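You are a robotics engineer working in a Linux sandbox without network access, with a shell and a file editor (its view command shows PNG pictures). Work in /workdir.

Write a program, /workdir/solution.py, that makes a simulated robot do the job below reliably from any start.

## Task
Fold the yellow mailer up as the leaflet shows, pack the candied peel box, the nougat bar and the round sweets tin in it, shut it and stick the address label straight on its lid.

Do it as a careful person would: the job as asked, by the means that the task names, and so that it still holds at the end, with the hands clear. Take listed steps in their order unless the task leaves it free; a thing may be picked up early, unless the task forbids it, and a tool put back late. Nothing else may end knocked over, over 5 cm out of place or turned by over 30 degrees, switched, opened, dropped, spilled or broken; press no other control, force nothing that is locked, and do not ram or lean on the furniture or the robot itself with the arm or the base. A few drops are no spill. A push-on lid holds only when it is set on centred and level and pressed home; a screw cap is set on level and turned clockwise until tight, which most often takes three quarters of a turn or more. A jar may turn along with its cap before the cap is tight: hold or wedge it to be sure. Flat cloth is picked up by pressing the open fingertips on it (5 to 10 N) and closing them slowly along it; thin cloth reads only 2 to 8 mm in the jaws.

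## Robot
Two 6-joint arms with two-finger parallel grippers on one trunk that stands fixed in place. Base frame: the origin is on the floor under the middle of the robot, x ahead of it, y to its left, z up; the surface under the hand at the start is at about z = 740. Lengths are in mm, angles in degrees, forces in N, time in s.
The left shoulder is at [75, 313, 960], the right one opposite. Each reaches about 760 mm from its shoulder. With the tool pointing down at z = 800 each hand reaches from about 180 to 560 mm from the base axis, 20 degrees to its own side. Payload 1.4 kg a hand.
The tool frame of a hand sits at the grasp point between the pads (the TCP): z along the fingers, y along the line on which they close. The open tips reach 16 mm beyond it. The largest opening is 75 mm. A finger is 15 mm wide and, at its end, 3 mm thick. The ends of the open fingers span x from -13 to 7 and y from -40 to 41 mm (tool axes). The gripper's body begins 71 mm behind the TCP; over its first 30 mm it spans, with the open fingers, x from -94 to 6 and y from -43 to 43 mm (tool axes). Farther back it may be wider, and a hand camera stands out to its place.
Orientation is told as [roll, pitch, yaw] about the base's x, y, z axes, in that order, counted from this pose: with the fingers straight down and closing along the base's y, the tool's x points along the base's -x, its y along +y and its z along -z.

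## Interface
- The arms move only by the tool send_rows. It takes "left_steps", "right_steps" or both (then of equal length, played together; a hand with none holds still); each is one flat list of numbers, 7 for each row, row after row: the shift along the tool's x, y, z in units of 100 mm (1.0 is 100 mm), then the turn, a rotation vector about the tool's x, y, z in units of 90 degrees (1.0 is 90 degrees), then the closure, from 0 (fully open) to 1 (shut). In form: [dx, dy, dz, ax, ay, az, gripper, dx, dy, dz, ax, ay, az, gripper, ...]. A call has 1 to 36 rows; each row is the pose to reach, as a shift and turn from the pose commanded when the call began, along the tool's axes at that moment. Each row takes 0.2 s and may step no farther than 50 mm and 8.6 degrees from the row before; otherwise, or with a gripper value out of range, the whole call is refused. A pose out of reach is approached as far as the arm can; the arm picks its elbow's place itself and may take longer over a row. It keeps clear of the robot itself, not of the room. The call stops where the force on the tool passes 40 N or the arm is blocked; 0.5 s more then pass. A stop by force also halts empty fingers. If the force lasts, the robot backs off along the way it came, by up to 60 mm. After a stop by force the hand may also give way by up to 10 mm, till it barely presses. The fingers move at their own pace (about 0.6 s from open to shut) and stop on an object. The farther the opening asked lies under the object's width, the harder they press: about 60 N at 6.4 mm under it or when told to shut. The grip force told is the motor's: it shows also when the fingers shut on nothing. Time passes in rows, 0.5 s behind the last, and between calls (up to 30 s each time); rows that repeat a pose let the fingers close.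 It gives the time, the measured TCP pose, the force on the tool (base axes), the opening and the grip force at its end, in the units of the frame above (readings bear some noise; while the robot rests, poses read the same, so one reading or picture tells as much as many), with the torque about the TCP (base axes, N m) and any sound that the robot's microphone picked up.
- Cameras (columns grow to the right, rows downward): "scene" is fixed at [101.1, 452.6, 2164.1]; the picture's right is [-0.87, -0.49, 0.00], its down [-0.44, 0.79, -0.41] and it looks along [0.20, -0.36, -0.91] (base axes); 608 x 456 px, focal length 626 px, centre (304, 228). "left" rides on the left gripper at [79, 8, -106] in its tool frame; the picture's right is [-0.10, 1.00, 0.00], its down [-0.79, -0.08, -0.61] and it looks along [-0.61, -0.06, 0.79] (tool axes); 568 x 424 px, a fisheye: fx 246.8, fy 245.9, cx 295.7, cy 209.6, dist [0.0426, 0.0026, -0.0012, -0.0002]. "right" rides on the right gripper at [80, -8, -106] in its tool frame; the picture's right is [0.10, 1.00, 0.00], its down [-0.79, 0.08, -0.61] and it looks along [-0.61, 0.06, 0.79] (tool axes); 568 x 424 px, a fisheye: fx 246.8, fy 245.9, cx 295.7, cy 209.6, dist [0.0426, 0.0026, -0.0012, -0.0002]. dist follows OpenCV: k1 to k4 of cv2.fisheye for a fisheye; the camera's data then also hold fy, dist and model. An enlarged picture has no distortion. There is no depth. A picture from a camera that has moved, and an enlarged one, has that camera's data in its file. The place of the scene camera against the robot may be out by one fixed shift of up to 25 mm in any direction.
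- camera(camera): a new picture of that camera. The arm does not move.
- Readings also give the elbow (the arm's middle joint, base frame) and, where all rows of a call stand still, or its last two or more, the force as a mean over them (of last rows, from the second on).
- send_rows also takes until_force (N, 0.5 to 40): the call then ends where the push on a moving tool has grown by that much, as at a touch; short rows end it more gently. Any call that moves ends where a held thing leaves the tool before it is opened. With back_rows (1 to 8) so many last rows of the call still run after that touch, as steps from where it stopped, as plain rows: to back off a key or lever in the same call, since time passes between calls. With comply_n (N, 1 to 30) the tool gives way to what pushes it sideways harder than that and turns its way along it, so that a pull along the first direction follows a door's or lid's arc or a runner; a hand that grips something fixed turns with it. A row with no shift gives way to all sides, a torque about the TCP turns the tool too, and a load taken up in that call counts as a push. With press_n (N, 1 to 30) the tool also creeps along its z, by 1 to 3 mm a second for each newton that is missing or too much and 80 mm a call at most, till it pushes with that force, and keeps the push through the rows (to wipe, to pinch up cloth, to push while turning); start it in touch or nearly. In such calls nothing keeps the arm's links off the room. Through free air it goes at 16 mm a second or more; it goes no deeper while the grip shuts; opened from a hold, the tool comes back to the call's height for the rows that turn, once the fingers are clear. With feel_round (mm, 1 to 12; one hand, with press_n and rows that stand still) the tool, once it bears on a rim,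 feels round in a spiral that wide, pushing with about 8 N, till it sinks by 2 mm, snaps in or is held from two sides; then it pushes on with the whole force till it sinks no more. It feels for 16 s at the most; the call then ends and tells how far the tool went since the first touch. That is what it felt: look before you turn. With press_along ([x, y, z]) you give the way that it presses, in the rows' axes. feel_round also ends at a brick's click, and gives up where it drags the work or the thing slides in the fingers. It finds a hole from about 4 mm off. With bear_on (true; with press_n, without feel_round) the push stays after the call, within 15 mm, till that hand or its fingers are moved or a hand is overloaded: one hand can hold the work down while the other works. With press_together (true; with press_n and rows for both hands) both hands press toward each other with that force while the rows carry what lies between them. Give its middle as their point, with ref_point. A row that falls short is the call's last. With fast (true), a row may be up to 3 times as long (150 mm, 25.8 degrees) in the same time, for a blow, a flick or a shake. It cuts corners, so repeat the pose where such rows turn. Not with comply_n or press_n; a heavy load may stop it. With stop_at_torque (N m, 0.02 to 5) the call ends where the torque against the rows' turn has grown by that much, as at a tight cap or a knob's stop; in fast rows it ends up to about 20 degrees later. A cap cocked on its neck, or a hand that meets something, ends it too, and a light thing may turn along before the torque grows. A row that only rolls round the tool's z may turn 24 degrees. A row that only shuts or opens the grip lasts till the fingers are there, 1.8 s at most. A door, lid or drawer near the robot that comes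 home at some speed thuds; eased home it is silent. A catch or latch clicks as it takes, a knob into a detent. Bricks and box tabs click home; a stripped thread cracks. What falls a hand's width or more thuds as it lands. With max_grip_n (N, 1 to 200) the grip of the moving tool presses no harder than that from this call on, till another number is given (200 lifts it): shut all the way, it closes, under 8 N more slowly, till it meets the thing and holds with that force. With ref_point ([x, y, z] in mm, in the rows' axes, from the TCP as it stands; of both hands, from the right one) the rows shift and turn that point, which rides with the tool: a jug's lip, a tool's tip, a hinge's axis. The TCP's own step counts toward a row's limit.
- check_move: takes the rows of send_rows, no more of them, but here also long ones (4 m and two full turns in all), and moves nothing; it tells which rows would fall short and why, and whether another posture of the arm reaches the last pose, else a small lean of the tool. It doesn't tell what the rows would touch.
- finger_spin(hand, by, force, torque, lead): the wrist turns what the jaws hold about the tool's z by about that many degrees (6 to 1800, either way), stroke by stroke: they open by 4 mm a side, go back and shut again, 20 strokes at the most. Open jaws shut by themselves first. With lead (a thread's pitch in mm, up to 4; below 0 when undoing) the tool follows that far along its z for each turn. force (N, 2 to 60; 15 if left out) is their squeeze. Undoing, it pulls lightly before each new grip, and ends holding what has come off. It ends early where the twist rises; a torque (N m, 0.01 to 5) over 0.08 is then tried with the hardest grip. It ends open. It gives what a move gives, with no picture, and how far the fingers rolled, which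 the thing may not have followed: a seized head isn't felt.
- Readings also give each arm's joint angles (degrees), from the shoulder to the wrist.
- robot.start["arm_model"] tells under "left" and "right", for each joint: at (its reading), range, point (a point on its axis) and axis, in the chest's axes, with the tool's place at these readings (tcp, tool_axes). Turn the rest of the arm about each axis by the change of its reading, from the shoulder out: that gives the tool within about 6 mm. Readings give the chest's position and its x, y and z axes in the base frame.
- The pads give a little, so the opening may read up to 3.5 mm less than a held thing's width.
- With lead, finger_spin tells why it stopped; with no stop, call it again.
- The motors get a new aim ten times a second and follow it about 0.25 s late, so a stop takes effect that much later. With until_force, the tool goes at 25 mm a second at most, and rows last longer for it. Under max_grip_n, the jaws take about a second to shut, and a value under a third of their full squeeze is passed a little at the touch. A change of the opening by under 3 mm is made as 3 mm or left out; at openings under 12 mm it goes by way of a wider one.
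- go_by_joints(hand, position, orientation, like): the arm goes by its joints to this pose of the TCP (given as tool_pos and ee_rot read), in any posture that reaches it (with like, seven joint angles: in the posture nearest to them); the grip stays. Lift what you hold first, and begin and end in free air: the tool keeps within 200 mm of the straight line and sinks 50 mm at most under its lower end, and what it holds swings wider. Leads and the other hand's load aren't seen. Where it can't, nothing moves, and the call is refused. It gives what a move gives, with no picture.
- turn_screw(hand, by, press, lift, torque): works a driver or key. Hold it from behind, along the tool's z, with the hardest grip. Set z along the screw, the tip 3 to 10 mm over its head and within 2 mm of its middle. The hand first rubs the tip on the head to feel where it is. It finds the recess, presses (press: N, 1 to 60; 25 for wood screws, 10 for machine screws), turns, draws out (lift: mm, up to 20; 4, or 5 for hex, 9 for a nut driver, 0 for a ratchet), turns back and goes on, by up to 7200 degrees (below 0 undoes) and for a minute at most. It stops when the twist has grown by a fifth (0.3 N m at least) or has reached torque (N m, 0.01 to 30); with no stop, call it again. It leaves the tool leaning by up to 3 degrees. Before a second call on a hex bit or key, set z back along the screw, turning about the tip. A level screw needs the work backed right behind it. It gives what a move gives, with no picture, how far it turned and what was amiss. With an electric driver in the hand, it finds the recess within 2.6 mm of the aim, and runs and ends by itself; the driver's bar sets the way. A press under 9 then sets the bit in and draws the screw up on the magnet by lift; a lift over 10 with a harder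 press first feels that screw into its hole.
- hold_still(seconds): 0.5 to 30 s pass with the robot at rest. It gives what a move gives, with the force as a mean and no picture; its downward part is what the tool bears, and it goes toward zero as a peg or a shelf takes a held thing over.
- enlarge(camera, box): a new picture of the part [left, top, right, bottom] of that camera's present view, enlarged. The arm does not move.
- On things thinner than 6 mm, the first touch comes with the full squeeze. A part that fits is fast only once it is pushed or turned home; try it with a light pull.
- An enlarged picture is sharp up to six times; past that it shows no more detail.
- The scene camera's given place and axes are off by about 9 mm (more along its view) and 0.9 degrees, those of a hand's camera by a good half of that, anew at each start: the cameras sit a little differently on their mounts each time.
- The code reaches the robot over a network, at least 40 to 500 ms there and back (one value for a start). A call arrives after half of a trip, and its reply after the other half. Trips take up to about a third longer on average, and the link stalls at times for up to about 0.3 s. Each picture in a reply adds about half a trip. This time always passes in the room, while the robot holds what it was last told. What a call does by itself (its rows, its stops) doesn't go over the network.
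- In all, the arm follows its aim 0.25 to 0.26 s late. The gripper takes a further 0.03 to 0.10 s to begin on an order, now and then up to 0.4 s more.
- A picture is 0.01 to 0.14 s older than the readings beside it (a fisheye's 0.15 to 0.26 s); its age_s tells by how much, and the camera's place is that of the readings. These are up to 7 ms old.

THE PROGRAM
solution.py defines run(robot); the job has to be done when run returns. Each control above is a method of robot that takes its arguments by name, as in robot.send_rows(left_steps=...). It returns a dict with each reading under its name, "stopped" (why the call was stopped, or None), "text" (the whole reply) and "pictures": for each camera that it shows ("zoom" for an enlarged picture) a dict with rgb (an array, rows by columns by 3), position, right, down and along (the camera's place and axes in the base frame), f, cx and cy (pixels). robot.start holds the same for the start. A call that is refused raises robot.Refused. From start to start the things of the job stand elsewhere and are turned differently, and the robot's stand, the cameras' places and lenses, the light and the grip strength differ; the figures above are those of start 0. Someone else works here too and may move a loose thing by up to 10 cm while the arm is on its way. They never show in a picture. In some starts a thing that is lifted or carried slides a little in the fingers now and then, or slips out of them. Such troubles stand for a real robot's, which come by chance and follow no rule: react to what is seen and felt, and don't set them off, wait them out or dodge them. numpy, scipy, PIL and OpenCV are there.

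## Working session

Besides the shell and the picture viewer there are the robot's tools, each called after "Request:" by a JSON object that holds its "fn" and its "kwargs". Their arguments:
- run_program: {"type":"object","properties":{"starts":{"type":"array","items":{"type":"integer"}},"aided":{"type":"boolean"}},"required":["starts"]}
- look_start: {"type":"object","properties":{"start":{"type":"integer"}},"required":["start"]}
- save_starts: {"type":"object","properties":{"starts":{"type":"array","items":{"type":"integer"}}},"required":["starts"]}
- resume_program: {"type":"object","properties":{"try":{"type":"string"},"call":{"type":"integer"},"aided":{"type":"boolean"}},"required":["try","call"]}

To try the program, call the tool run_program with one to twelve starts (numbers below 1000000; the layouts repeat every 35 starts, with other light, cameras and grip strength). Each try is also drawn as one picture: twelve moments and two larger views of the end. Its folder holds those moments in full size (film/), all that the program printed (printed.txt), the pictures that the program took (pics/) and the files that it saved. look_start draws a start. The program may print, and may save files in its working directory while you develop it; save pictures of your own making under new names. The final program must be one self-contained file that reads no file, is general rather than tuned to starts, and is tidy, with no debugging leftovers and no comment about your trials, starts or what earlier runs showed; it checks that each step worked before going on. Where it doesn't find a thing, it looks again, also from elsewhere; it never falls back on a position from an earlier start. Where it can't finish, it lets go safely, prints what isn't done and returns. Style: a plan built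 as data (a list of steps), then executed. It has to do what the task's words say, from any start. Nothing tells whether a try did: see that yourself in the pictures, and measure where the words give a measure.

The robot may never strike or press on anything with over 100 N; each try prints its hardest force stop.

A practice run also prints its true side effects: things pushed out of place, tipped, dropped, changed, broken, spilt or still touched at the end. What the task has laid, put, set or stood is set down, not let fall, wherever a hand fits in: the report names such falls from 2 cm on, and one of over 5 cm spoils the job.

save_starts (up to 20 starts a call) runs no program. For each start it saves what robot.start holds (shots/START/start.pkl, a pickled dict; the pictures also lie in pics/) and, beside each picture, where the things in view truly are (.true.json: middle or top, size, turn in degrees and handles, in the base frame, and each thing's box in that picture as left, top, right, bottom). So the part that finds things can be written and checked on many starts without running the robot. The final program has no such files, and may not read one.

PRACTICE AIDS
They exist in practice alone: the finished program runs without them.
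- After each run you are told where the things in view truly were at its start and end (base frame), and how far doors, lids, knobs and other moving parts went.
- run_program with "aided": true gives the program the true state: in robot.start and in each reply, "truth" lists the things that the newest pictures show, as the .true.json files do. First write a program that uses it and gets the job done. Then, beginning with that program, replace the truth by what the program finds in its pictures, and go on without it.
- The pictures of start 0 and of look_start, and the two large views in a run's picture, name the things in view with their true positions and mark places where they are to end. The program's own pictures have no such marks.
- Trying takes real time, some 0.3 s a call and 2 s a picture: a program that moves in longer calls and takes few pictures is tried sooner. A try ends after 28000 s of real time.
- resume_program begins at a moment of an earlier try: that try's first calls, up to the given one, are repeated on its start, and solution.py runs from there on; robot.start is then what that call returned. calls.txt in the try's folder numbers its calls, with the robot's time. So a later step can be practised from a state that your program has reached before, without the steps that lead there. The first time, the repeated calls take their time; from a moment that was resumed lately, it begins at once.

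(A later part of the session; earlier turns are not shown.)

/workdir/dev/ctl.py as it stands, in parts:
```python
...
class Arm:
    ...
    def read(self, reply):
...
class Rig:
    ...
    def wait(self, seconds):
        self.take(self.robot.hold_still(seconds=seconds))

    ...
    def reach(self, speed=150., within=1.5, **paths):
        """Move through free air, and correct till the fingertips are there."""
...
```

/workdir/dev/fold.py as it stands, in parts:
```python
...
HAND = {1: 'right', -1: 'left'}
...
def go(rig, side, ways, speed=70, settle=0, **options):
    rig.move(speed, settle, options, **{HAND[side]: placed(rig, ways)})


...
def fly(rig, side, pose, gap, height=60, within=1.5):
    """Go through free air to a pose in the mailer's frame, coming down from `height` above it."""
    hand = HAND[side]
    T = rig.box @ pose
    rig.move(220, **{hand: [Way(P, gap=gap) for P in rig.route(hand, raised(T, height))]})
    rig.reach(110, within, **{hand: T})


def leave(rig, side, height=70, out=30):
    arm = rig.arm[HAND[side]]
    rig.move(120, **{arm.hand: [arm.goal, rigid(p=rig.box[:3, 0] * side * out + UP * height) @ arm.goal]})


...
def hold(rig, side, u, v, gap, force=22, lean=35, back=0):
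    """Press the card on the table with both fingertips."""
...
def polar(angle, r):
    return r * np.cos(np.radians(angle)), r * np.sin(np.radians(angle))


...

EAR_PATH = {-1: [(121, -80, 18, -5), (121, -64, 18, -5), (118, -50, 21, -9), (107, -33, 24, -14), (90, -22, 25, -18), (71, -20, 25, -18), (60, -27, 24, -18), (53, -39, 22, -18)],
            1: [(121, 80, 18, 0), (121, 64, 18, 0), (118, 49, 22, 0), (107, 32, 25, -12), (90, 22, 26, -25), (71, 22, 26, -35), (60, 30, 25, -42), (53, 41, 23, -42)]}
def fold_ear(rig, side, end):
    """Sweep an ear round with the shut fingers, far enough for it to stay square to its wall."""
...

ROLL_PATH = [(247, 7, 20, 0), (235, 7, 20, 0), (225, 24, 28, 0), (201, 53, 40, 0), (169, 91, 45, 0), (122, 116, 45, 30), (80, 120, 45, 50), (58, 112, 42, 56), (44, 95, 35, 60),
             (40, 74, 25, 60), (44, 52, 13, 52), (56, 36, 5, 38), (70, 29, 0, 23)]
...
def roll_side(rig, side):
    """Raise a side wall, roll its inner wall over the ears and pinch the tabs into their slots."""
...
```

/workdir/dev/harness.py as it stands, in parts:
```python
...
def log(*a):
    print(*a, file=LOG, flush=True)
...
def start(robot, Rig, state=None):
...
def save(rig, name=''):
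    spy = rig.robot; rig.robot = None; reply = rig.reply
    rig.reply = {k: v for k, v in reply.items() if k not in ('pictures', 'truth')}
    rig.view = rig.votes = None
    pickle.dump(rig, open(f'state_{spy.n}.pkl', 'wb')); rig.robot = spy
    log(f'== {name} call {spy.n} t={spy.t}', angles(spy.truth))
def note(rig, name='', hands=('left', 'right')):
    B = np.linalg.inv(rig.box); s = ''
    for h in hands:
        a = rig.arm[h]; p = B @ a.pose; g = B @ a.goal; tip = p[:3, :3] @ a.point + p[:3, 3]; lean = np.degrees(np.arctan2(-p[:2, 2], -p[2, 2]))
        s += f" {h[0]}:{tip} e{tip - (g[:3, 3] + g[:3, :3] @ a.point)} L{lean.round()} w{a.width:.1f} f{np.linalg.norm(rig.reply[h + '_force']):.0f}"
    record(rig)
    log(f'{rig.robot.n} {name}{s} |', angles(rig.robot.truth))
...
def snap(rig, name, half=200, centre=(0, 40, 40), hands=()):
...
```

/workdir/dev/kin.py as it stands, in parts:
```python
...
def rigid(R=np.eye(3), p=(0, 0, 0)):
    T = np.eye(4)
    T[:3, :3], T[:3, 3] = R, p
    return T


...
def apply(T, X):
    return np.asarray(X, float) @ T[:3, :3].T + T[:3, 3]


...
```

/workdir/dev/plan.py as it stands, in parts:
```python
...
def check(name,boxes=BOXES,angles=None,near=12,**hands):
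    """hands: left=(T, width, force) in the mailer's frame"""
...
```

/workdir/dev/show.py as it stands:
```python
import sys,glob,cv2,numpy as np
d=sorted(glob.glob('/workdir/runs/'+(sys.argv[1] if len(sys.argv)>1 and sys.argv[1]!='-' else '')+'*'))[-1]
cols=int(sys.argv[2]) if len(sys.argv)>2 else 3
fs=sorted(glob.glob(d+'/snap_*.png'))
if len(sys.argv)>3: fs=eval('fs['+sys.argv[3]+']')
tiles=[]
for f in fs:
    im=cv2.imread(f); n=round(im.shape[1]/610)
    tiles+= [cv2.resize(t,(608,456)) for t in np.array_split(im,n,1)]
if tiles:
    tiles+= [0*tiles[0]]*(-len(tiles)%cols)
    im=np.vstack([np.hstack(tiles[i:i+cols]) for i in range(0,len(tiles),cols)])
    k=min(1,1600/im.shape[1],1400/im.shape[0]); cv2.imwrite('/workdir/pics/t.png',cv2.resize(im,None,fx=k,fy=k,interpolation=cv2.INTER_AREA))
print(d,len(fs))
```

View /workdir/pics/t.png

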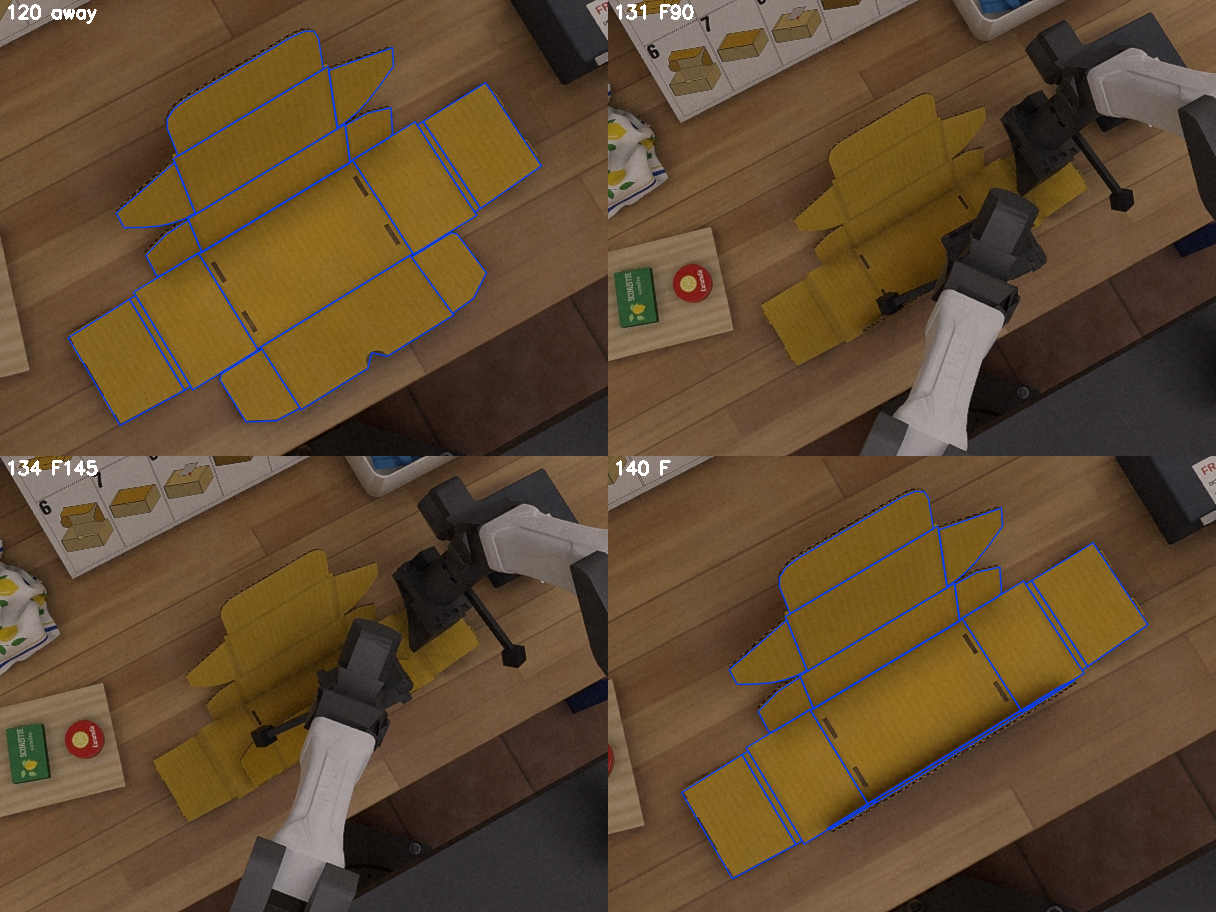

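```bash
cd /workdir
cat > solution.py <<'E'
import sys; sys.path.insert(0,'/workdir/dev')
from fold import *
from harness import *
def run(robot):
    rig=start(robot,Rig,('031',140))
    try:
        st=rig.mailer.state
        hold(rig,1,50,0,36); note(rig,'held')
        fold_ear(rig,-1,-1); snap(rig,'fe',220,hands=['left']); save(rig)
        fold_ear(rig,-1,1); snap(rig,'be',220,hands=['left']); save(rig)
        leave(rig,-1,50,40)
        roll_side(rig,-1); save(rig)
    except Exception:
        log(traceback.format_exc())
E
```

```text
(no output)
```

Request:
{"fn": "resume_program", "kwargs": {"try": "031_start14", "call": 140, "aided": true}}

```text
start 14: the program ran to its end; ended at 404 s after 51 calls; force stops 0; side effects: parcel is still touched; parcel left front ear is still touched; picture: runs/032_start14/film.png
truly, at the start (base frame, mm): yellow mailer middle [435.0, -54.0, 741.0], turned -87.0 degrees; candied peel box middle [536.0, 330.0, 757.0], turned -19.0 degrees; yellow mailer inside top [439.0, -54.0, 743.0], turned -87.0 degrees; nougat bar middle [556.0, 408.0, 757.0], turned -12.0 degrees; round sweets tin middle [516.0, 253.0, 757.0], turned -15.0 degrees; address label middle [438.0, -421.0, 815.0], turned -90.0 degrees; yellow mailer right front ear middle [352.0, -168.0, 741.0], turned to -0.0 degrees (shut 90.0, open 0.0); yellow mailer front wall middle [345.0, -59.0, 741.0], turned to 0.0 degrees (shut 90.0, open 0.0); yellow mailer right outer wall middle [442.0, -179.0, 741.0], turned to -0.0 degrees (shut 90.0, open 0.0); yellow mailer right wall top middle [444.0, -219.0, 741.0], turned to 0.0 degrees (shut 90.0, open 0.0); yellow mailer left front ear middle [340.0, 50.0, 741.0], turned to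 -0.0 degrees (shut 90.0, open 0.0); yellow mailer right inner wall middle [446.0, -258.0, 741.0], turned to 0.0 degrees (shut 90.0, open 0.0); yellow mailer right back ear middle [530.0, -158.0, 741.0], turned to 0.0 degrees (shut 90.0, open 0.0); yellow mailer back wall middle [525.0, -49.0, 741.0], turned to -0.0 degrees (shut 90.0, open 0.0); yellow mailer left outer wall middle [428.0, 70.0, 741.0], turned to -0.0 degrees (shut 90.0, open 0.0); yellow mailer left wall top middle [426.0, 110.0, 741.0], turned to 0.0 degrees (shut 90.0, open 0.0)
truly, at the end (base frame, mm): yellow mailer middle [407.0, -55.0, 741.0], turned -87.0 degrees; candied peel box middle [536.0, 330.0, 757.0], turned -19.0 degrees; yellow mailer inside top [411.0, -54.0, 743.0], turned -87.0 degrees; nougat bar middle [556.0, 408.0, 757.0], turned -12.0 degrees; round sweets tin middle [516.0, 253.0, 757.0], turned -15.0 degrees; address label middle [438.0, -421.0, 815.0], turned -90.0 degrees; yellow mailer left front ear middle [361.0, 28.0, 782.0], turned to 90.8 degrees (shut 90.0, open 0.0); yellow mailer left outer wall middle [401.0, 70.0, 747.0], turned to 9.4 degrees (shut 90.0, open 0.0); yellow mailer right outer wall middle [413.0, -179.0, 742.0], turned to 0.0 degrees (shut 90.0, open 0.0); yellow mailer left back ear middle [470.0, 56.0, 775.0], turned to 23.1 degrees (shut 90.0, open 0.0); yellow mailer front wall middle [342.0, -58.0, 776.0], turned to 72.1 degrees (shut 90.0, open 0.0); yellow mailer left wall top middle [399.0, 109.0, 754.0], turned to 0.1 degrees (shut 90.0, open 0.0); yellow mailer right front ear middle [347.0, -167.0, 775.0], turned to -1.0 degrees (shut 90.0, open 0.0); yellow mailer back wall middle [484.0, -51.0, 770.0], turned to 51.0 degrees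 (shut 90.0, open 0.0); yellow mailer right back ear middle [489.0, -160.0, 768.0], turned to -1.1 degrees (shut 90.0, open 0.0); yellow mailer left inner wall middle [398.0, 130.0, 786.0], turned to 51.7 degrees (shut 90.0, open 0.0)
truly, parts that move: yellow mailer right front ear turns from 90 (shut) to 0 (open) degrees: -0 at the start, -5.7 to 1.4 on the way, -1 at the end; yellow mailer front wall turns from 90 (shut) to 0 (open) degrees: 0 at the start, 0 to 138.9 on the way, 72.1 at the end; yellow mailer right outer wall turns from 90 (shut) to 0 (open) degrees: -0 at the start, -0 to -0 on the way, 0 at the end; yellow mailer right wall top turns from 90 (shut) to 0 (open) degrees: 0 at the start, -0.2 to 0.8 on the way, 0.6 at the end; yellow mailer left front ear turns from 90 (shut) to 0 (open) degrees: -0 at the start, -5.7 to 162.3 on the way, 90.8 at the end; yellow mailer right inner wall turns from 90 (shut) to 0 (open) degrees: 0 at the start, 0 to 19.6 on the way, 19.6 at the end; yellow mailer right back ear turns from 90 (shut) to 0 (open) degrees: 0 at the start, -1.1 to 0 on the way, -1.1 at the end; yellow mailer back wall turns from 90 (shut) to 0 (open) degrees: -0 at the start, -0 to 74.2 on the way, 51 at the end
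```

```bash
cd /workdir; cat $(ls -d runs/* | tail -1)/log.txt; python3 dev/show.py - 4
```

```text
144 held l:[-517.5 -159.1  224.7] e[-2.  -2.3  4.7] L[ 0. -0.] w36.7 f3 r:[46.4 -0.1  4.3] e[-3.6 -0.1  3.3] L[36.  1.] w35.5 f26 | B=70 F=83 box=[407.0, -55.0, 741.0],-87.0,t0 lfe=-1.1 lid=0.9 rI=20 rT=0.6 rW=0.3 rbe=-1.1 rfe=-1.1
149 ear 0 l:[-116.8  -47.7   22. ] e[1.2 2.3 1. ] L[-49. -11.] w0.0 f2 | B=70 F=87 box=[407.0, -55.0, 741.0],-87.0,t0 lI=16 lT=-0.4 lfe=32 rT=0.6 rbe=-1.1 rfe=-1.0
150 ear 2 l:[-90.8 -17.9  25. ] e[-0.8  4.1 -0. ] L[-48. -20.] w0.0 f3 | B=70 F=84 box=[407.0, -55.0, 741.0],-87.0,t0 lI=16 lT=-0.4 lbe=-1.1 lfe=88 rbe=-1.1 rfe=-1.0
151 ear 4 l:[-56.3 -26.7  27.2] e[3.7 0.3 3.2] L[-49. -20.] w0.0 f3 | B=70 F=74 box=[407.0, -55.0, 741.0],-87.0,t0 lT=-0.4 lbe=-1.1 lfe=141 rT=0.6 rbe=-1.1 rfe=-1.0
152 ear top l:[-51.6 -40.   23.2] e[ 1.4 -1.   1.2] L[-49. -19.] w0.0 f2 | B=70 F=72 box=[407.0, -55.0, 741.0],-87.0,t0 lT=-0.4 lbe=-1.1 lfe=162 rT=0.6 rbe=-1.1 rfe=-1.0
153 ear off l:[-173.6    3.3   81. ] e[ 1.4  3.3 -4. ] L[-49.  -6.] w0.0 f3 | B=70 F=72 box=[407.0, -55.0, 741.0],-87.0,t0 lI=16 lT=-0.4 lbe=-1.1 rT=0.6 rbe=-1.1 rfe=-1.0
155 fe l:[-173.6    3.3   81. ] e[ 1.4  3.3 -4. ] L[-49.  -6.] w0.0 f3 r:[45.9 -0.4  4.1] e[-4.1 -0.4  3.1] L[36.  1.] w35.5 f27 | B=70 F=72 box=[407.0, -55.0, 741.0],-87.0,t0 lI=16 lT=-0.4 lbe=-1.1 rT=0.6 rbe=-1.1 rfe=-1.0
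==  call 155 t=349.9 B=70 F=72 box=[407.0, -55.0, 741.0],-87.0,t0 lI=16 lT=-0.4 lbe=-1.1 rT=0.6 rbe=-1.1 rfe=-1.0
160 ear 0 l:[-122.4   47.1   15.2] e[-4.4 -1.9 -6.8] L[-50.   0.] w0.0 f5 | B=74 F=72 box=[407.0, -55.0, 741.0],-87.0,t0 lI=16 lT=-0.4 lbe=28 lfe=87 rbe=-1.1 rfe=-1.0
161 ear 2 l:[-88.3  12.6  21.5] e[ 1.7 -9.4 -4.5] L[-48. -24.] w0.0 f3 | B=69 F=72 box=[407.0, -55.0, 741.0],-87.0,t0 lI=16 lT=-0.4 lbe=22 lfe=87 rbe=-1.1 rfe=-1.0
162 ear 4 l:[-58.7  32.1  25.5] e[1.3 2.1 0.5] L[-43. -39.] w0.0 f2 | B=69 F=72 box=[407.0, -55.0, 741.0],-87.0,t0 lT=-0.4 lbe=22 lfe=87 rT=0.6 rbe=-1.1 rfe=-1.0
163 ear top l:[-52.7  50.   30.8] e[0.3 9.  7.8] L[-43. -42.] w0.0 f3 | B=66 F=72 box=[407.0, -55.0, 741.0],-87.0,t0 lW=0.5 lbe=19 lfe=87 rT=0.6 rbe=-1.1 rfe=-1.0
164 ear off l:[-177.4   12.8   80.1] e[-2.4 12.8 -4.9] L[-49.  -9.] w0.0 f1 | B=66 F=72 box=[407.0, -55.0, 741.0],-87.0,t0 lI=16 lT=-0.4 lbe=19 rT=0.6 rbe=-1.1 rfe=-1.0
166 be l:[-177.4   12.8   80.1] e[-2.4 12.8 -4.9] L[-49.  -9.] w0.0 f1 r:[45.4 -0.7  4.2] e[-4.6 -0.7  3.2] L[36.  1.] w35.5 f27 | B=66 F=72 box=[407.0, -55.0, 741.0],-87.0,t0 lI=16 lT=-0.4 lbe=19 rT=0.6 rbe=-1.1 rfe=-1.0
==  call 166 t=368.4 B=66 F=72 box=[407.0, -55.0, 741.0],-87.0,t0 lI=16 lT=-0.4 lbe=19 rT=0.6 rbe=-1.1 rfe=-1.0
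171 (235, 7, 20, 0) l:[-238.4   -3.6    6.5] e[-3.4 -0.6 -0.5] L[-19. -20.] w0.0 f6 | B=66 F=72 box=[407.0, -55.0, 741.0],-87.0,t0 lI=15 lT=-0.8 lfe=87 rT=0.6 rbe=-1.1 rfe=-1.0
172 (225, 24, 28, 0) l:[-230.    -4.4   22.3] e[-5.  -1.4 -1.7] L[-26. -20.] w0.0 f3 | B=66 F=72 box=[407.0, -55.0, 741.0],-87.0,t0 lI=26 lT=1.9 lbe=19 rT=0.6 rbe=-1.1 rfe=-1.0
173 (201, 53, 40, 0) l:[-200.4   -3.2   52.8] e[ 0.6 -0.2 -0.2] L[-40. -19.] w0.0 f1 | B=66 F=72 box=[407.0, -55.0, 741.0],-87.0,t0 lI=41 lO=6.5 lT=9.7 lbe=19 rT=0.6 rbe=-1.1 rfe=-1.0
174 (169, 91, 45, 0) l:[-171.    -2.2   87.2] e[-2.   0.8 -3.8] L[-44. -20.] w0.0 f3 | B=48 F=72 box=[407.0, -55.0, 741.0],-87.0,t0 lI=45 lO=25 lT=13 lfe=87 rT=0.6 rbe=-1.1 rfe=-1.0
175 (122, 116, 45, 30) l:[-131.    -3.3  108.2] e[ 1.6 -0.3  2.8] L[-46. -20.] w30.0 f2 | B=46 F=72 box=[407.0, -55.0, 741.0],-87.0,t0 lI=68 lO=28 lT=14 lfe=87 rT=0.6 rbe=-1.1 rfe=-1.0
176 (80, 120, 45, 50) l:[-95.1  -4.9 104.8] e[ 2.5 -1.9  2.5] L[-46. -20.] w50.3 f4 | B=46 F=72 box=[407.0, -55.0, 741.0],-87.0,t0 lI=97 lO=26 lT=13 lbe=33 lfe=87 rbe=-1.1 rfe=-1.0
178 roll 6 l:[-95.1  -4.9 104.8] e[ 2.5 -1.9  2.5] L[-46. -20.] w50.3 f4 r:[45.1 -0.8  4.2] e[-4.9 -0.8  3.2] L[36.  1.] w35.5 f27 | B=47 F=72 box=[407.0, -55.0, 741.0],-87.0,t0 lI=98 lO=26 lT=13 lbe=33 lfe=87 rbe=-1.1 rfe=-1.0
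179 (58, 112, 42, 56) l:[-75.4  -5.4  95.3] e[ 3.4 -2.4  2. ] L[-43. -19.] w55.8 f3 | B=51 F=72 box=[407.0, -55.0, 741.0],-87.0,t0 lI=52 lO=9.4 lbe=23 lfe=87 rT=0.6 rbe=-1.1 rfe=-1.0
180 (44, 95, 35, 60) l:[-66.9  -6.3  77.5] e[ 1.7 -3.3 -0.3] L[-35. -19.] w58.9 f3 | B=51 F=72 box=[407.0, -55.0, 741.0],-87.0,t0 lO=9.4 lbe=23 lfe=87 rT=0.6 rbe=-1.1 rfe=-1.0
181 (40, 74, 25, 60) l:[-68.5  -6.7  58.5] e[-1.3 -3.7 -2.9] L[-25. -19.] w58.9 f4 | B=51 F=72 box=[407.0, -55.0, 741.0],-87.0,t0 lO=9.4 lbe=23 lfe=87 rT=0.6 rbe=-1.1 rfe=-1.0
183 roll 9 l:[-68.5  -6.7  58.5] e[-1.3 -3.7 -2.9] L[-25. -19.] w58.9 f4 r:[45.1 -0.8  4.2] e[-4.9 -0.8  3.2] L[36.  1.] w35.5 f27 | B=51 F=72 box=[407.0, -55.0, 741.0],-87.0,t0 lO=9.4 lbe=23 lfe=87 rT=0.6 rbe=-1.1 rfe=-1.0
184 (44, 52, 13, 52) l:[-72.9  -6.2  43.5] e[-3.6 -3.2 -2.6] L[-12. -19.] w51.9 f4 | B=51 F=72 box=[407.0, -55.0, 741.0],-87.0,t0 lI=52 lO=9.4 lbe=23 lfe=87 rbe=-1.1 rfe=-1.0
185 (56, 36, 5, 38) l:[-81.3  -5.9  32.3] e[-6.4 -2.9 -2.1] L[ -4. -19.] w38.2 f5 | B=51 F=72 box=[407.0, -55.0, 741.0],-87.0,t0 lI=52 lO=9.4 lbe=23 lfe=87 rbe=-1.1 rfe=-1.0
186 (70, 29, 0, 23) l:[-89.1  -5.8  27.1] e[-7.6 -2.8 -1.9] L[  1. -19.] w23.4 f4 | B=51 F=72 box=[407.0, -55.0, 741.0],-87.0,t0 lI=52 lO=9.4 lbe=23 lfe=87 rbe=-1.1 rfe=-1.0
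188 roll 12 l:[-89.1  -5.8  27.1] e[-7.6 -2.8 -1.9] L[  1. -19.] w23.4 f4 r:[44.9 -0.9  4.2] e[-5.1 -0.9  3.2] L[36.  1.] w35.5 f26 | B=51 F=72 box=[407.0, -55.0, 741.0],-87.0,t0 lI=52 lO=9.4 lbe=23 lfe=87 rbe=-1.1 rfe=-1.0
191 shut l:[-85.7  -4.9  27.6] e[-0.8 -1.9  0.6] L[  0. -19.] w2.0 f3 r:[44.9 -0.9  4.2] e[-5.1 -0.9  3.2] L[36.  1.] w35.5 f26 | B=51 F=72 box=[407.0, -55.0, 741.0],-87.0,t0 lI=52 lO=9.4 lbe=23 lfe=91 rbe=-1.1 rfe=-1.0
==  call 191 t=402.7 B=51 F=72 box=[407.0, -55.0, 741.0],-87.0,t0 lI=52 lO=9.4 lbe=23 lfe=91 rbe=-1.1 rfe=-1.0
/workdir/runs/032_start14 6
```

View /workdir/pics/t.png

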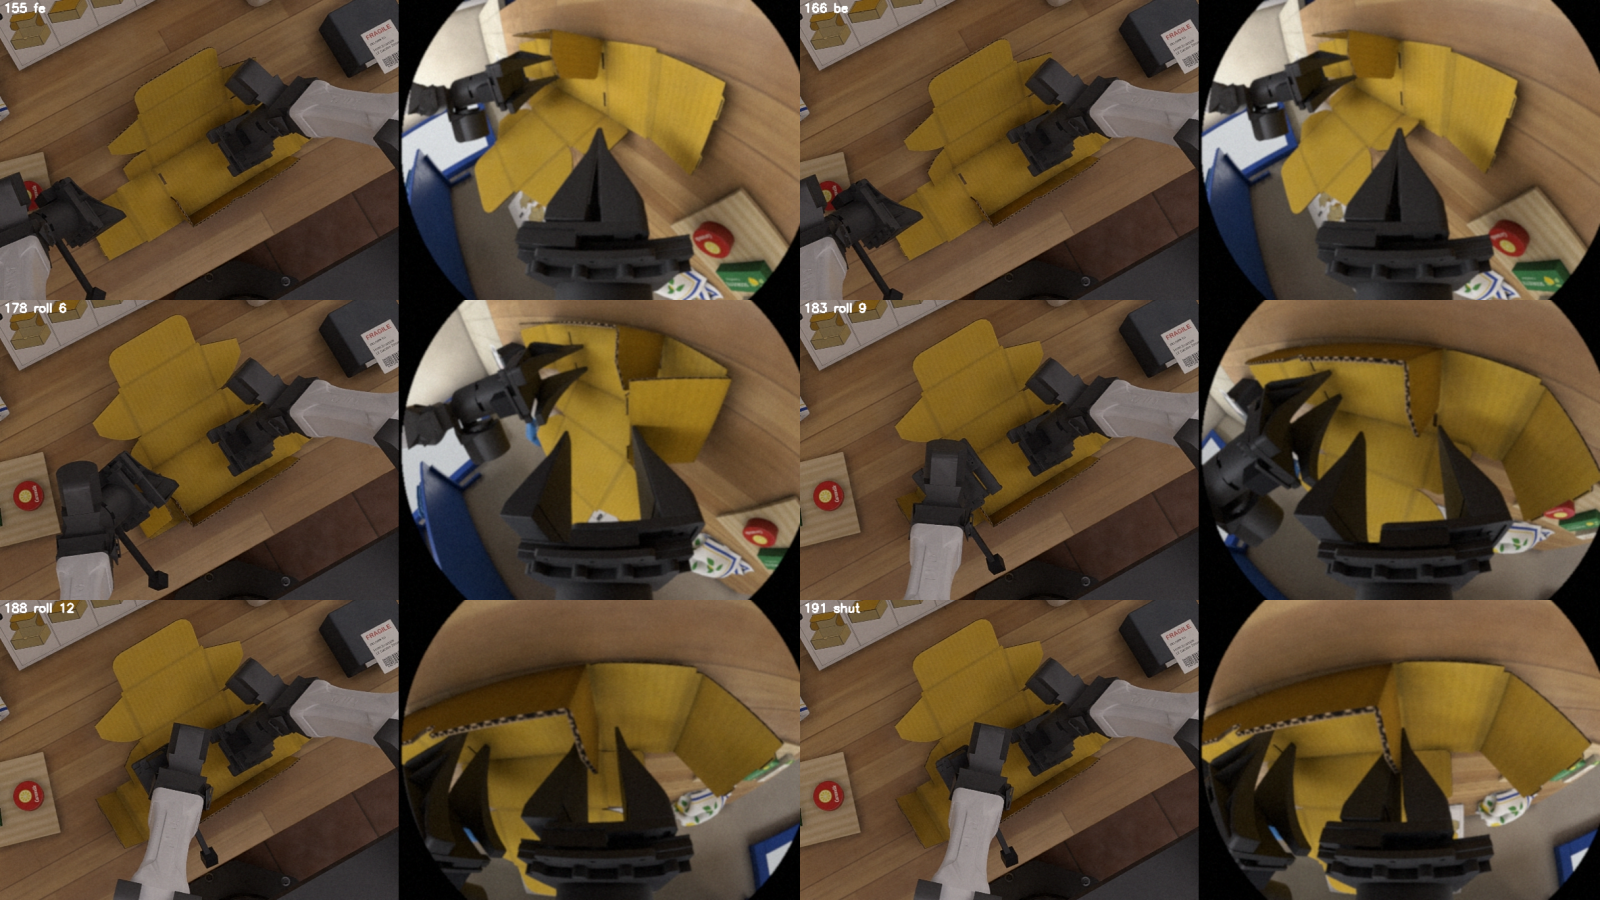

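```bash
cd /workdir
python3 - <<'E'
s=open('dev/fold.py').read()
old=s[s.index("EAR_PATH = "):s.index("ROLL_PATH = ")]
new='''def ear_pose(side, end, wall, angle, off=0.):
    """The shut fingertips on the outer face of an ear that stands at this angle to its wall."""
    (c, s), (a, b) = polar(wall, 1), polar(angle, 1)
    up, inward, out = np.array([0, end * c, s]), np.array([0, -end * s, c]), np.array([side, 0, 0])
    height, radius = np.interp(angle, [100, 150], [26, 18]), np.interp(angle, [0, 50, 110, 150], [36, 31, 31, 35])
    tip = [side * 84.9, end * 54, 1.4] + height * up + radius * (a * out + b * inward) + (6.5 + off) * (b * out - a * inward)
    turn = np.interp(angle, [0, 30, 60, 90, 120, 150], [0, 0, -12, -25, -35, -42] if end > 0 else [-5, -9, -14, -18, -18, -18])
    return aim(tip, side, 50, turn)


def fold_ear(rig, side, end, top=158):
    """Sweep an ear round with the shut fingers, far enough for it to stay square to its wall."""
    arm = rig.arm[HAND[side]]
    arm.point = TIP
    wall = rig.mailer.state['B' if end > 0 else 'F']
    at = lambda angle, off=0.: ear_pose(side, end, wall + np.interp(angle, [0, 60, 130], [3, 3, -7]), angle, off)
    push = lambda angle: 1.5 * np.array([-side * np.sin(np.radians(angle)), -end * np.cos(np.radians(angle)), 0])
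    fly(rig, side, rigid(p=[side * 35, 0, 22]) @ at(0, 14), 0, 60, 4)
    rig.reach(90, 2.5, **{arm.hand: rig.box @ at(0, 14)})
    for angles in ((0, 20, 40), (60, 80), (100, 120), (140, top)):
        go(rig, side, [Way(at(a), push(a)) for a in angles], 70, 1); note(rig, f'ear {angles[-1]}', [arm.hand])
    rig.wait(2); note(rig, 'ear top', [arm.hand])
    go(rig, side, [at(a) for a in (140, 120, 100, 80)] + [aim([side * 125, end * 5, 50], side, 50, -15), aim([side * 175, 0, 85], side, 50, -5)], 110); note(rig, 'ear off', [arm.hand])


'''
open('dev/fold.py','w').write(s.replace(old,new))
E
cat > /tmp/c.py <<'E'
import sys; sys.path.insert(0,'/workdir/dev')
from plan import *
from fold import *
for end in (1,-1):
  for a in (0,30,60,90,120,140,158):
    wall=72+np.interp(a,[0,60,130],[3,3,-7])
    T=ear_pose(-1,end,wall,a)
    ang=dict(B=wall if end>0 else 72,F=wall if end<0 else 72,lI=16,lfe=87 if end>0 else a,lbe=a if end>0 else 0)
    check(f'{end} {a} {apply(T,TIP)}',[(400,-57)],ang,near=8,left=(T,0))
E
python3 /tmp/c.py
```

```text
1 0 [-120.9   67.    24.8]: deckl=205@0 ml=39@0 q3l=-84@0 | l low=23,29 lbe:-1(7)
1 30 [-116.7   50.2   29.3]: deckl=188@0 ml=40@0 q3l=-90@0 | l low=28,34 lbe:-1(16) lW:8(-60)
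1 60 [-106.    37.9   32.6]: deckl=152@0 ml=45@0 q3l=-108@0 | l low=31,37 lbe:-0(16) lW:6(-60)
1 90 [-91.4  33.3  36.2]: deckl=127@0 ml=38@0 q3l=-121@0 | l low=34,40 lbe:1(16)
1 120 [-74.5  34.7  34.7]: deckl=118@0 ml=33@0 q3l=-126@0 | l low=33,39 lbe:3(16)
1 140 [-63.   38.   30.5]: deckl=118@0 ml=32@0 q3l=-127@0 | l low=29,35 lbe:3(16)
1 158 [-54.9  44.3  25.8]: deckl=123@0 ml=34@0 q3l=-125@0 | l low=24,30 lbe:2(16) lW:8(-60)
-1 0 [-120.9  -67.    24.8]: deckl=61@0 ml=28@0 q3l=-131@0 | l low=23,29 lfe:-1(7)
-1 30 [-116.7  -50.2   29.3]: deckl=69@0 ml=29@0 q3l=-130@0 | l low=28,34 lfe:-1(13)
-1 60 [-106.   -37.9   32.6]: deckl=72@0 ml=28@0 q3l=-131@0 | l low=31,37 lfe:2(16)
-1 90 [-91.4 -33.3  36.2]: deckl=70@0 ml=27@0 q3l=-132@0 | l low=34,40 lfe:2(16)
-1 120 [-74.5 -34.7  34.7]: deckl=69@0 ml=27@0 q3l=-132@0 | l low=33,39 lfe:0(16)
-1 140 [-63.  -38.   30.5]: deckl=66@0 ml=28@0 q3l=-131@0 | l low=29,35 lfe:-0(16)
-1 158 [-54.9 -44.3  25.8]: deckl=60@0 ml=27@0 q3l=-132@0 | l low=24,30 lfe:-1(16)
```

```bash
cd /workdir; cat > solution.py <<'E'
import sys; sys.path.insert(0,'/workdir/dev')
from fold import *
from harness import *
def run(robot):
    rig=start(robot,Rig,('032',155))
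    try:
        st=rig.mailer.state; st.update(F=72,B=70,lfe=87)
        fold_ear(rig,-1,1); snap(rig,'be',220,hands=['left']); 
        leave(rig,-1,50,40); save(rig)
        roll_side(rig,-1); save(rig)
    except Exception:
        log(traceback.format_exc())
E
```

```text
(no output)
```

Request:
{"fn": "resume_program", "kwargs": {"try": "032_start14", "call": 155, "aided": true}}

```text
start 14: the program ran to its end; ended at 406 s after 36 calls; force stops 0; side effects: parcel is still touched; parcel left side is still touched; parcel left inner is still touched; picture: runs/033_start14/film.png
truly, at the start (base frame, mm): yellow mailer middle [435.0, -54.0, 741.0], turned -87.0 degrees; candied peel box middle [536.0, 330.0, 757.0], turned -19.0 degrees; yellow mailer inside top [439.0, -54.0, 743.0], turned -87.0 degrees; nougat bar middle [556.0, 408.0, 757.0], turned -12.0 degrees; round sweets tin middle [516.0, 253.0, 757.0], turned -15.0 degrees; address label middle [438.0, -421.0, 815.0], turned -90.0 degrees; yellow mailer right front ear middle [352.0, -168.0, 741.0], turned to -0.0 degrees (shut 90.0, open 0.0); yellow mailer front wall middle [345.0, -59.0, 741.0], turned to 0.0 degrees (shut 90.0, open 0.0); yellow mailer right outer wall middle [442.0, -179.0, 741.0], turned to -0.0 degrees (shut 90.0, open 0.0); yellow mailer right wall top middle [444.0, -219.0, 741.0], turned to 0.0 degrees (shut 90.0, open 0.0); yellow mailer left front ear middle [340.0, 50.0, 741.0], turned to -0.0 degrees (shut 90.0, open 0.0); yellow mailer right inner wall middle [446.0, -258.0, 741.0], turned to 0.0 degrees (shut 90.0, open 0.0); yellow mailer right back ear middle [530.0, -158.0, 741.0], turned to 0.0 degrees (shut 90.0, open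 0.0); yellow mailer back wall middle [525.0, -49.0, 741.0], turned to -0.0 degrees (shut 90.0, open 0.0); yellow mailer left outer wall middle [428.0, 70.0, 741.0], turned to -0.0 degrees (shut 90.0, open 0.0); yellow mailer left wall top middle [426.0, 110.0, 741.0], turned to 0.0 degrees (shut 90.0, open 0.0)
truly, at the end (base frame, mm): yellow mailer middle [407.0, -55.0, 741.0], turned -87.0 degrees; candied peel box middle [536.0, 330.0, 757.0], turned -19.0 degrees; yellow mailer inside top [411.0, -54.0, 743.0], turned -87.0 degrees; nougat bar middle [556.0, 408.0, 757.0], turned -12.0 degrees; round sweets tin middle [516.0, 253.0, 757.0], turned -15.0 degrees; address label middle [438.0, -421.0, 815.0], turned -90.0 degrees; yellow mailer left inner wall middle [403.0, 16.0, 786.0], turned to 116.8 degrees (shut 90.0, open 0.0); yellow mailer left outer wall middle [403.0, 34.0, 778.0], turned to 89.8 degrees (shut 90.0, open 0.0); yellow mailer left wall top middle [403.0, 32.0, 817.0], turned to 41.7 degrees (shut 90.0, open 0.0); yellow mailer left front ear middle [360.0, 28.0, 782.0], turned to 89.4 degrees (shut 90.0, open 0.0); yellow mailer left back ear middle [459.0, 33.0, 784.0], turned to 89.6 degrees (shut 90.0, open 0.0); yellow mailer right outer wall middle [413.0, -179.0, 742.0], turned to 0.0 degrees (shut 90.0, open 0.0); yellow mailer front wall middle [341.0, -58.0, 776.0], turned to 71.3 degrees (shut 90.0, open 0.0); yellow mailer right front ear middle [347.0, -167.0, 775.0], turned to -1.0 degrees (shut 90.0, open 0.0); yellow mailer back wall middle [483.0, -51.0, 771.0], turned to 52.4 degrees (shut 90.0, open 0.0); yellow mailer right back ear middle [488.0, -160.0, 769.0], turned to -1.1 degrees (shut 90.0, open 0.0)
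truly, parts that move: yellow mailer right front ear turns from 90 (shut) to 0 (open) degrees: -0 at the start, -1.1 to -0 on the way, -1 at the end; yellow mailer front wall turns from 90 (shut) to 0 (open) degrees: 0 at the start, 0 to 86.8 on the way, 71.3 at the end; yellow mailer right outer wall turns from 90 (shut) to 0 (open) degrees: -0 at the start, -0 to -0 on the way, 0 at the end; yellow mailer right wall top turns from 90 (shut) to 0 (open) degrees: 0 at the start, 0 to 0.6 on the way, 0.6 at the end; yellow mailer left front ear turns from 90 (shut) to 0 (open) degrees: -0 at the start, -1.1 to 162.3 on the way, 89.4 at the end; yellow mailer right inner wall turns from 90 (shut) to 0 (open) degrees: 0 at the start, 0 to 19.6 on the way, 19.6 at the end; yellow mailer right back ear turns from 90 (shut) to 0 (open) degrees: 0 at the start, -1.1 to 0 on the way, -1.1 at the end; yellow mailer back wall turns from 90 (shut) to 0 (open) degrees: -0 at the start, -0 to 74.1 on the way, 52.4 at the end
```

```bash
cd /workdir; cat $(ls -d runs/* | tail -1)/log.txt | sed -E 's/ (rT|rbe|rfe|rI|rW|lid)=[-0-9.]+//g; s/ r:\[.*\|/ |/'; python3 dev/show.py - 4
```

```text
159 ear 40 l:[-115.5   38.7   22.8] e[-1.9 -8.  -8. ] L[-50.  -2.] w0.0 f4 | B=74 F=72 box=[407.0, -55.0, 741.0],-87.0,t0 lI=16 lT=-0.4 lbe=46 lfe=87
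160 ear 80 l:[-96.6  29.7  31.3] e[ 0.  -5.4 -4.6] L[-48. -21.] w0.0 f4 | B=73 F=72 box=[407.0, -55.0, 741.0],-87.0,t0 lT=-0.4 lW=0.5 lbe=80 lfe=87
161 ear 120 l:[-74.8  33.6  32.4] e[-0.2 -2.4 -2.9] L[-45. -34.] w0.0 f3 | B=66 F=72 box=[407.0, -55.0, 741.0],-87.0,t0 lT=-0.4 lW=0.5 lbe=116 lfe=87
162 ear 158 l:[-56.   44.6  27.5] e[-1.1 -0.5  1.4] L[-42. -39.] w0.0 f4 | B=51 F=72 box=[407.0, -55.0, 741.0],-87.0,t0 lT=-0.4 lbe=145 lfe=87
163 ear top l:[-56.1  46.3  27.8] e[-1.2  1.2  1.7] L[-42. -39.] w0.0 f4 | B=49 F=72 box=[407.0, -55.0, 741.0],-87.0,t0 lT=-0.4 lbe=145 lfe=87
164 ear off l:[-175.9   -0.3   80.8] e[-0.9 -0.3 -4.2] L[-50.  -6.] w0.0 f1 | B=51 F=72 box=[407.0, -55.0, 741.0],-87.0,t0 lI=16 lT=-0.4 lfe=87
166 be l:[-175.9   -0.3   80.8] e[-0.9 -0.3 -4.2] L[-50.  -6.] w0.0 f1 | B=51 F=72 box=[407.0, -55.0, 741.0],-87.0,t0 lI=16 lT=-0.4 lfe=87
==  call 167 t=371.9 B=51 F=72 box=[407.0, -55.0, 741.0],-87.0,t0 lI=16 lT=-0.4 lfe=87
171 (235, 7, 20, 0) l:[-238.4   -4.6    6.3] e[-3.4 -1.6 -0.7] L[-20. -20.] w0.0 f5 | B=51 F=72 box=[407.0, -55.0, 741.0],-87.0,t0 lI=16 lT=-0.7 lfe=87
172 (225, 24, 28, 0) l:[-230.4   -5.2   21.3] e[-5.4 -2.2 -2.7] L[-26. -19.] w0.0 f3 | B=51 F=72 box=[407.0, -55.0, 741.0],-87.0,t0 lI=26 lT=2.0 lfe=87
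173 (201, 53, 40, 0) l:[-201.7   -3.5   53.5] e[-0.7 -0.5  0.5] L[-39. -20.] w0.0 f2 | B=51 F=72 box=[407.0, -55.0, 741.0],-87.0,t0 lI=42 lO=6.1 lT=9.7 lfe=87
174 (169, 91, 45, 0) l:[-171.    -1.3   89. ] e[-2.   1.7 -2. ] L[-45. -20.] w0.0 f3 | B=51 F=72 box=[407.0, -55.0, 741.0],-87.0,t0 lI=38 lO=30 lT=9.6 lfe=87
175 (122, 116, 45, 30) l:[-130.6   -5.1  108.7] e[ 2.  -2.1  3.3] L[-46. -20.] w30.4 f2 | B=51 F=72 box=[407.0, -55.0, 741.0],-87.0,t0 lI=38 lO=59 lT=8.9 lfe=87
176 (80, 120, 45, 50) l:[-93.3  -5.2 108.1] e[ 4.4 -2.2  5.8] L[-47. -20.] w50.3 f3 | B=51 F=72 box=[407.0, -55.0, 741.0],-87.0,t0 lI=39 lO=78 lT=9.0 lbe=82 lfe=87
178 roll 6 l:[-93.3  -5.2 108.1] e[ 4.4 -2.2  5.8] L[-47. -20.] w50.3 f3 | B=51 F=72 box=[407.0, -55.0, 741.0],-87.0,t0 lI=39 lO=78 lT=9.0 lbe=82 lfe=87
179 (58, 112, 42, 56) l:[-74.   -3.2  99.4] e[ 4.8 -0.2  6.1] L[-44. -20.] w55.8 f3 | B=51 F=72 box=[407.0, -55.0, 741.0],-87.0,t0 lI=38 lO=89 lT=8.9 lbe=89 lfe=89
180 (44, 95, 35, 60) l:[-63.3  -1.6  85.3] e[5.3 1.4 7.5] L[-37. -21.] w58.9 f4 | B=51 F=72 box=[407.0, -55.0, 741.0],-87.0,t0 lI=47 lO=95 lT=13 lbe=98 lfe=106
181 (40, 74, 25, 60) l:[-63.5  -1.5  65.8] e[3.7 1.5 4.4] L[-27. -21.] w58.9 f3 | B=52 F=72 box=[407.0, -55.0, 741.0],-87.0,t0 lI=77 lO=94 lT=14 lbe=97 lfe=104
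183 roll 9 l:[-63.5  -1.5  65.8] e[3.7 1.5 4.4] L[-27. -21.] w58.9 f3 | B=52 F=72 box=[407.0, -55.0, 741.0],-87.0,t0 lI=79 lO=94 lT=14 lbe=96 lfe=102
184 (44, 52, 13, 52) l:[-68.9  -2.3  47.3] e[0.5 0.7 1.2] L[-14. -21.] w51.1 f3 | B=52 F=72 box=[407.0, -55.0, 741.0],-87.0,t0 lI=115 lO=87 lT=11 lbe=87 lfe=88
185 (56, 36, 5, 38) l:[-72.9  -2.   42.7] e[2.1 1.  8.4] L[ -6. -20.] w36.3 f5 | B=52 F=72 box=[407.0, -55.0, 741.0],-87.0,t0 lI=125 lO=90 lT=16 lbe=89 lfe=90
186 (70, 29, 0, 23) l:[-77.1  -1.5  39.6] e[ 4.4  1.5 10.6] L[ -1. -20.] w26.5 f11 | B=52 F=71 box=[407.0, -55.0, 741.0],-87.0,t0 lI=122 lO=90 lT=31 lbe=90 lfe=89
188 roll 12 l:[-77.1  -1.5  39.6] e[ 4.4  1.5 10.6] L[ -1. -20.] w26.5 f11 | B=52 F=71 box=[407.0, -55.0, 741.0],-87.0,t0 lI=118 lO=90 lT=36 lbe=90 lfe=89
191 shut l:[-80.4  -1.   39.2] e[ 4.5  2.  12.2] L[ -1. -20.] w23.0 f11 | B=52 F=71 box=[407.0, -55.0, 741.0],-87.0,t0 lI=117 lO=90 lT=42 lbe=90 lfe=89
==  call 191 t=404.4 B=52 F=71 box=[407.0, -55.0, 741.0],-87.0,t0 lI=117 lO=90 lT=42 lbe=90 lfe=89
/workdir/runs/033_start14 5
```

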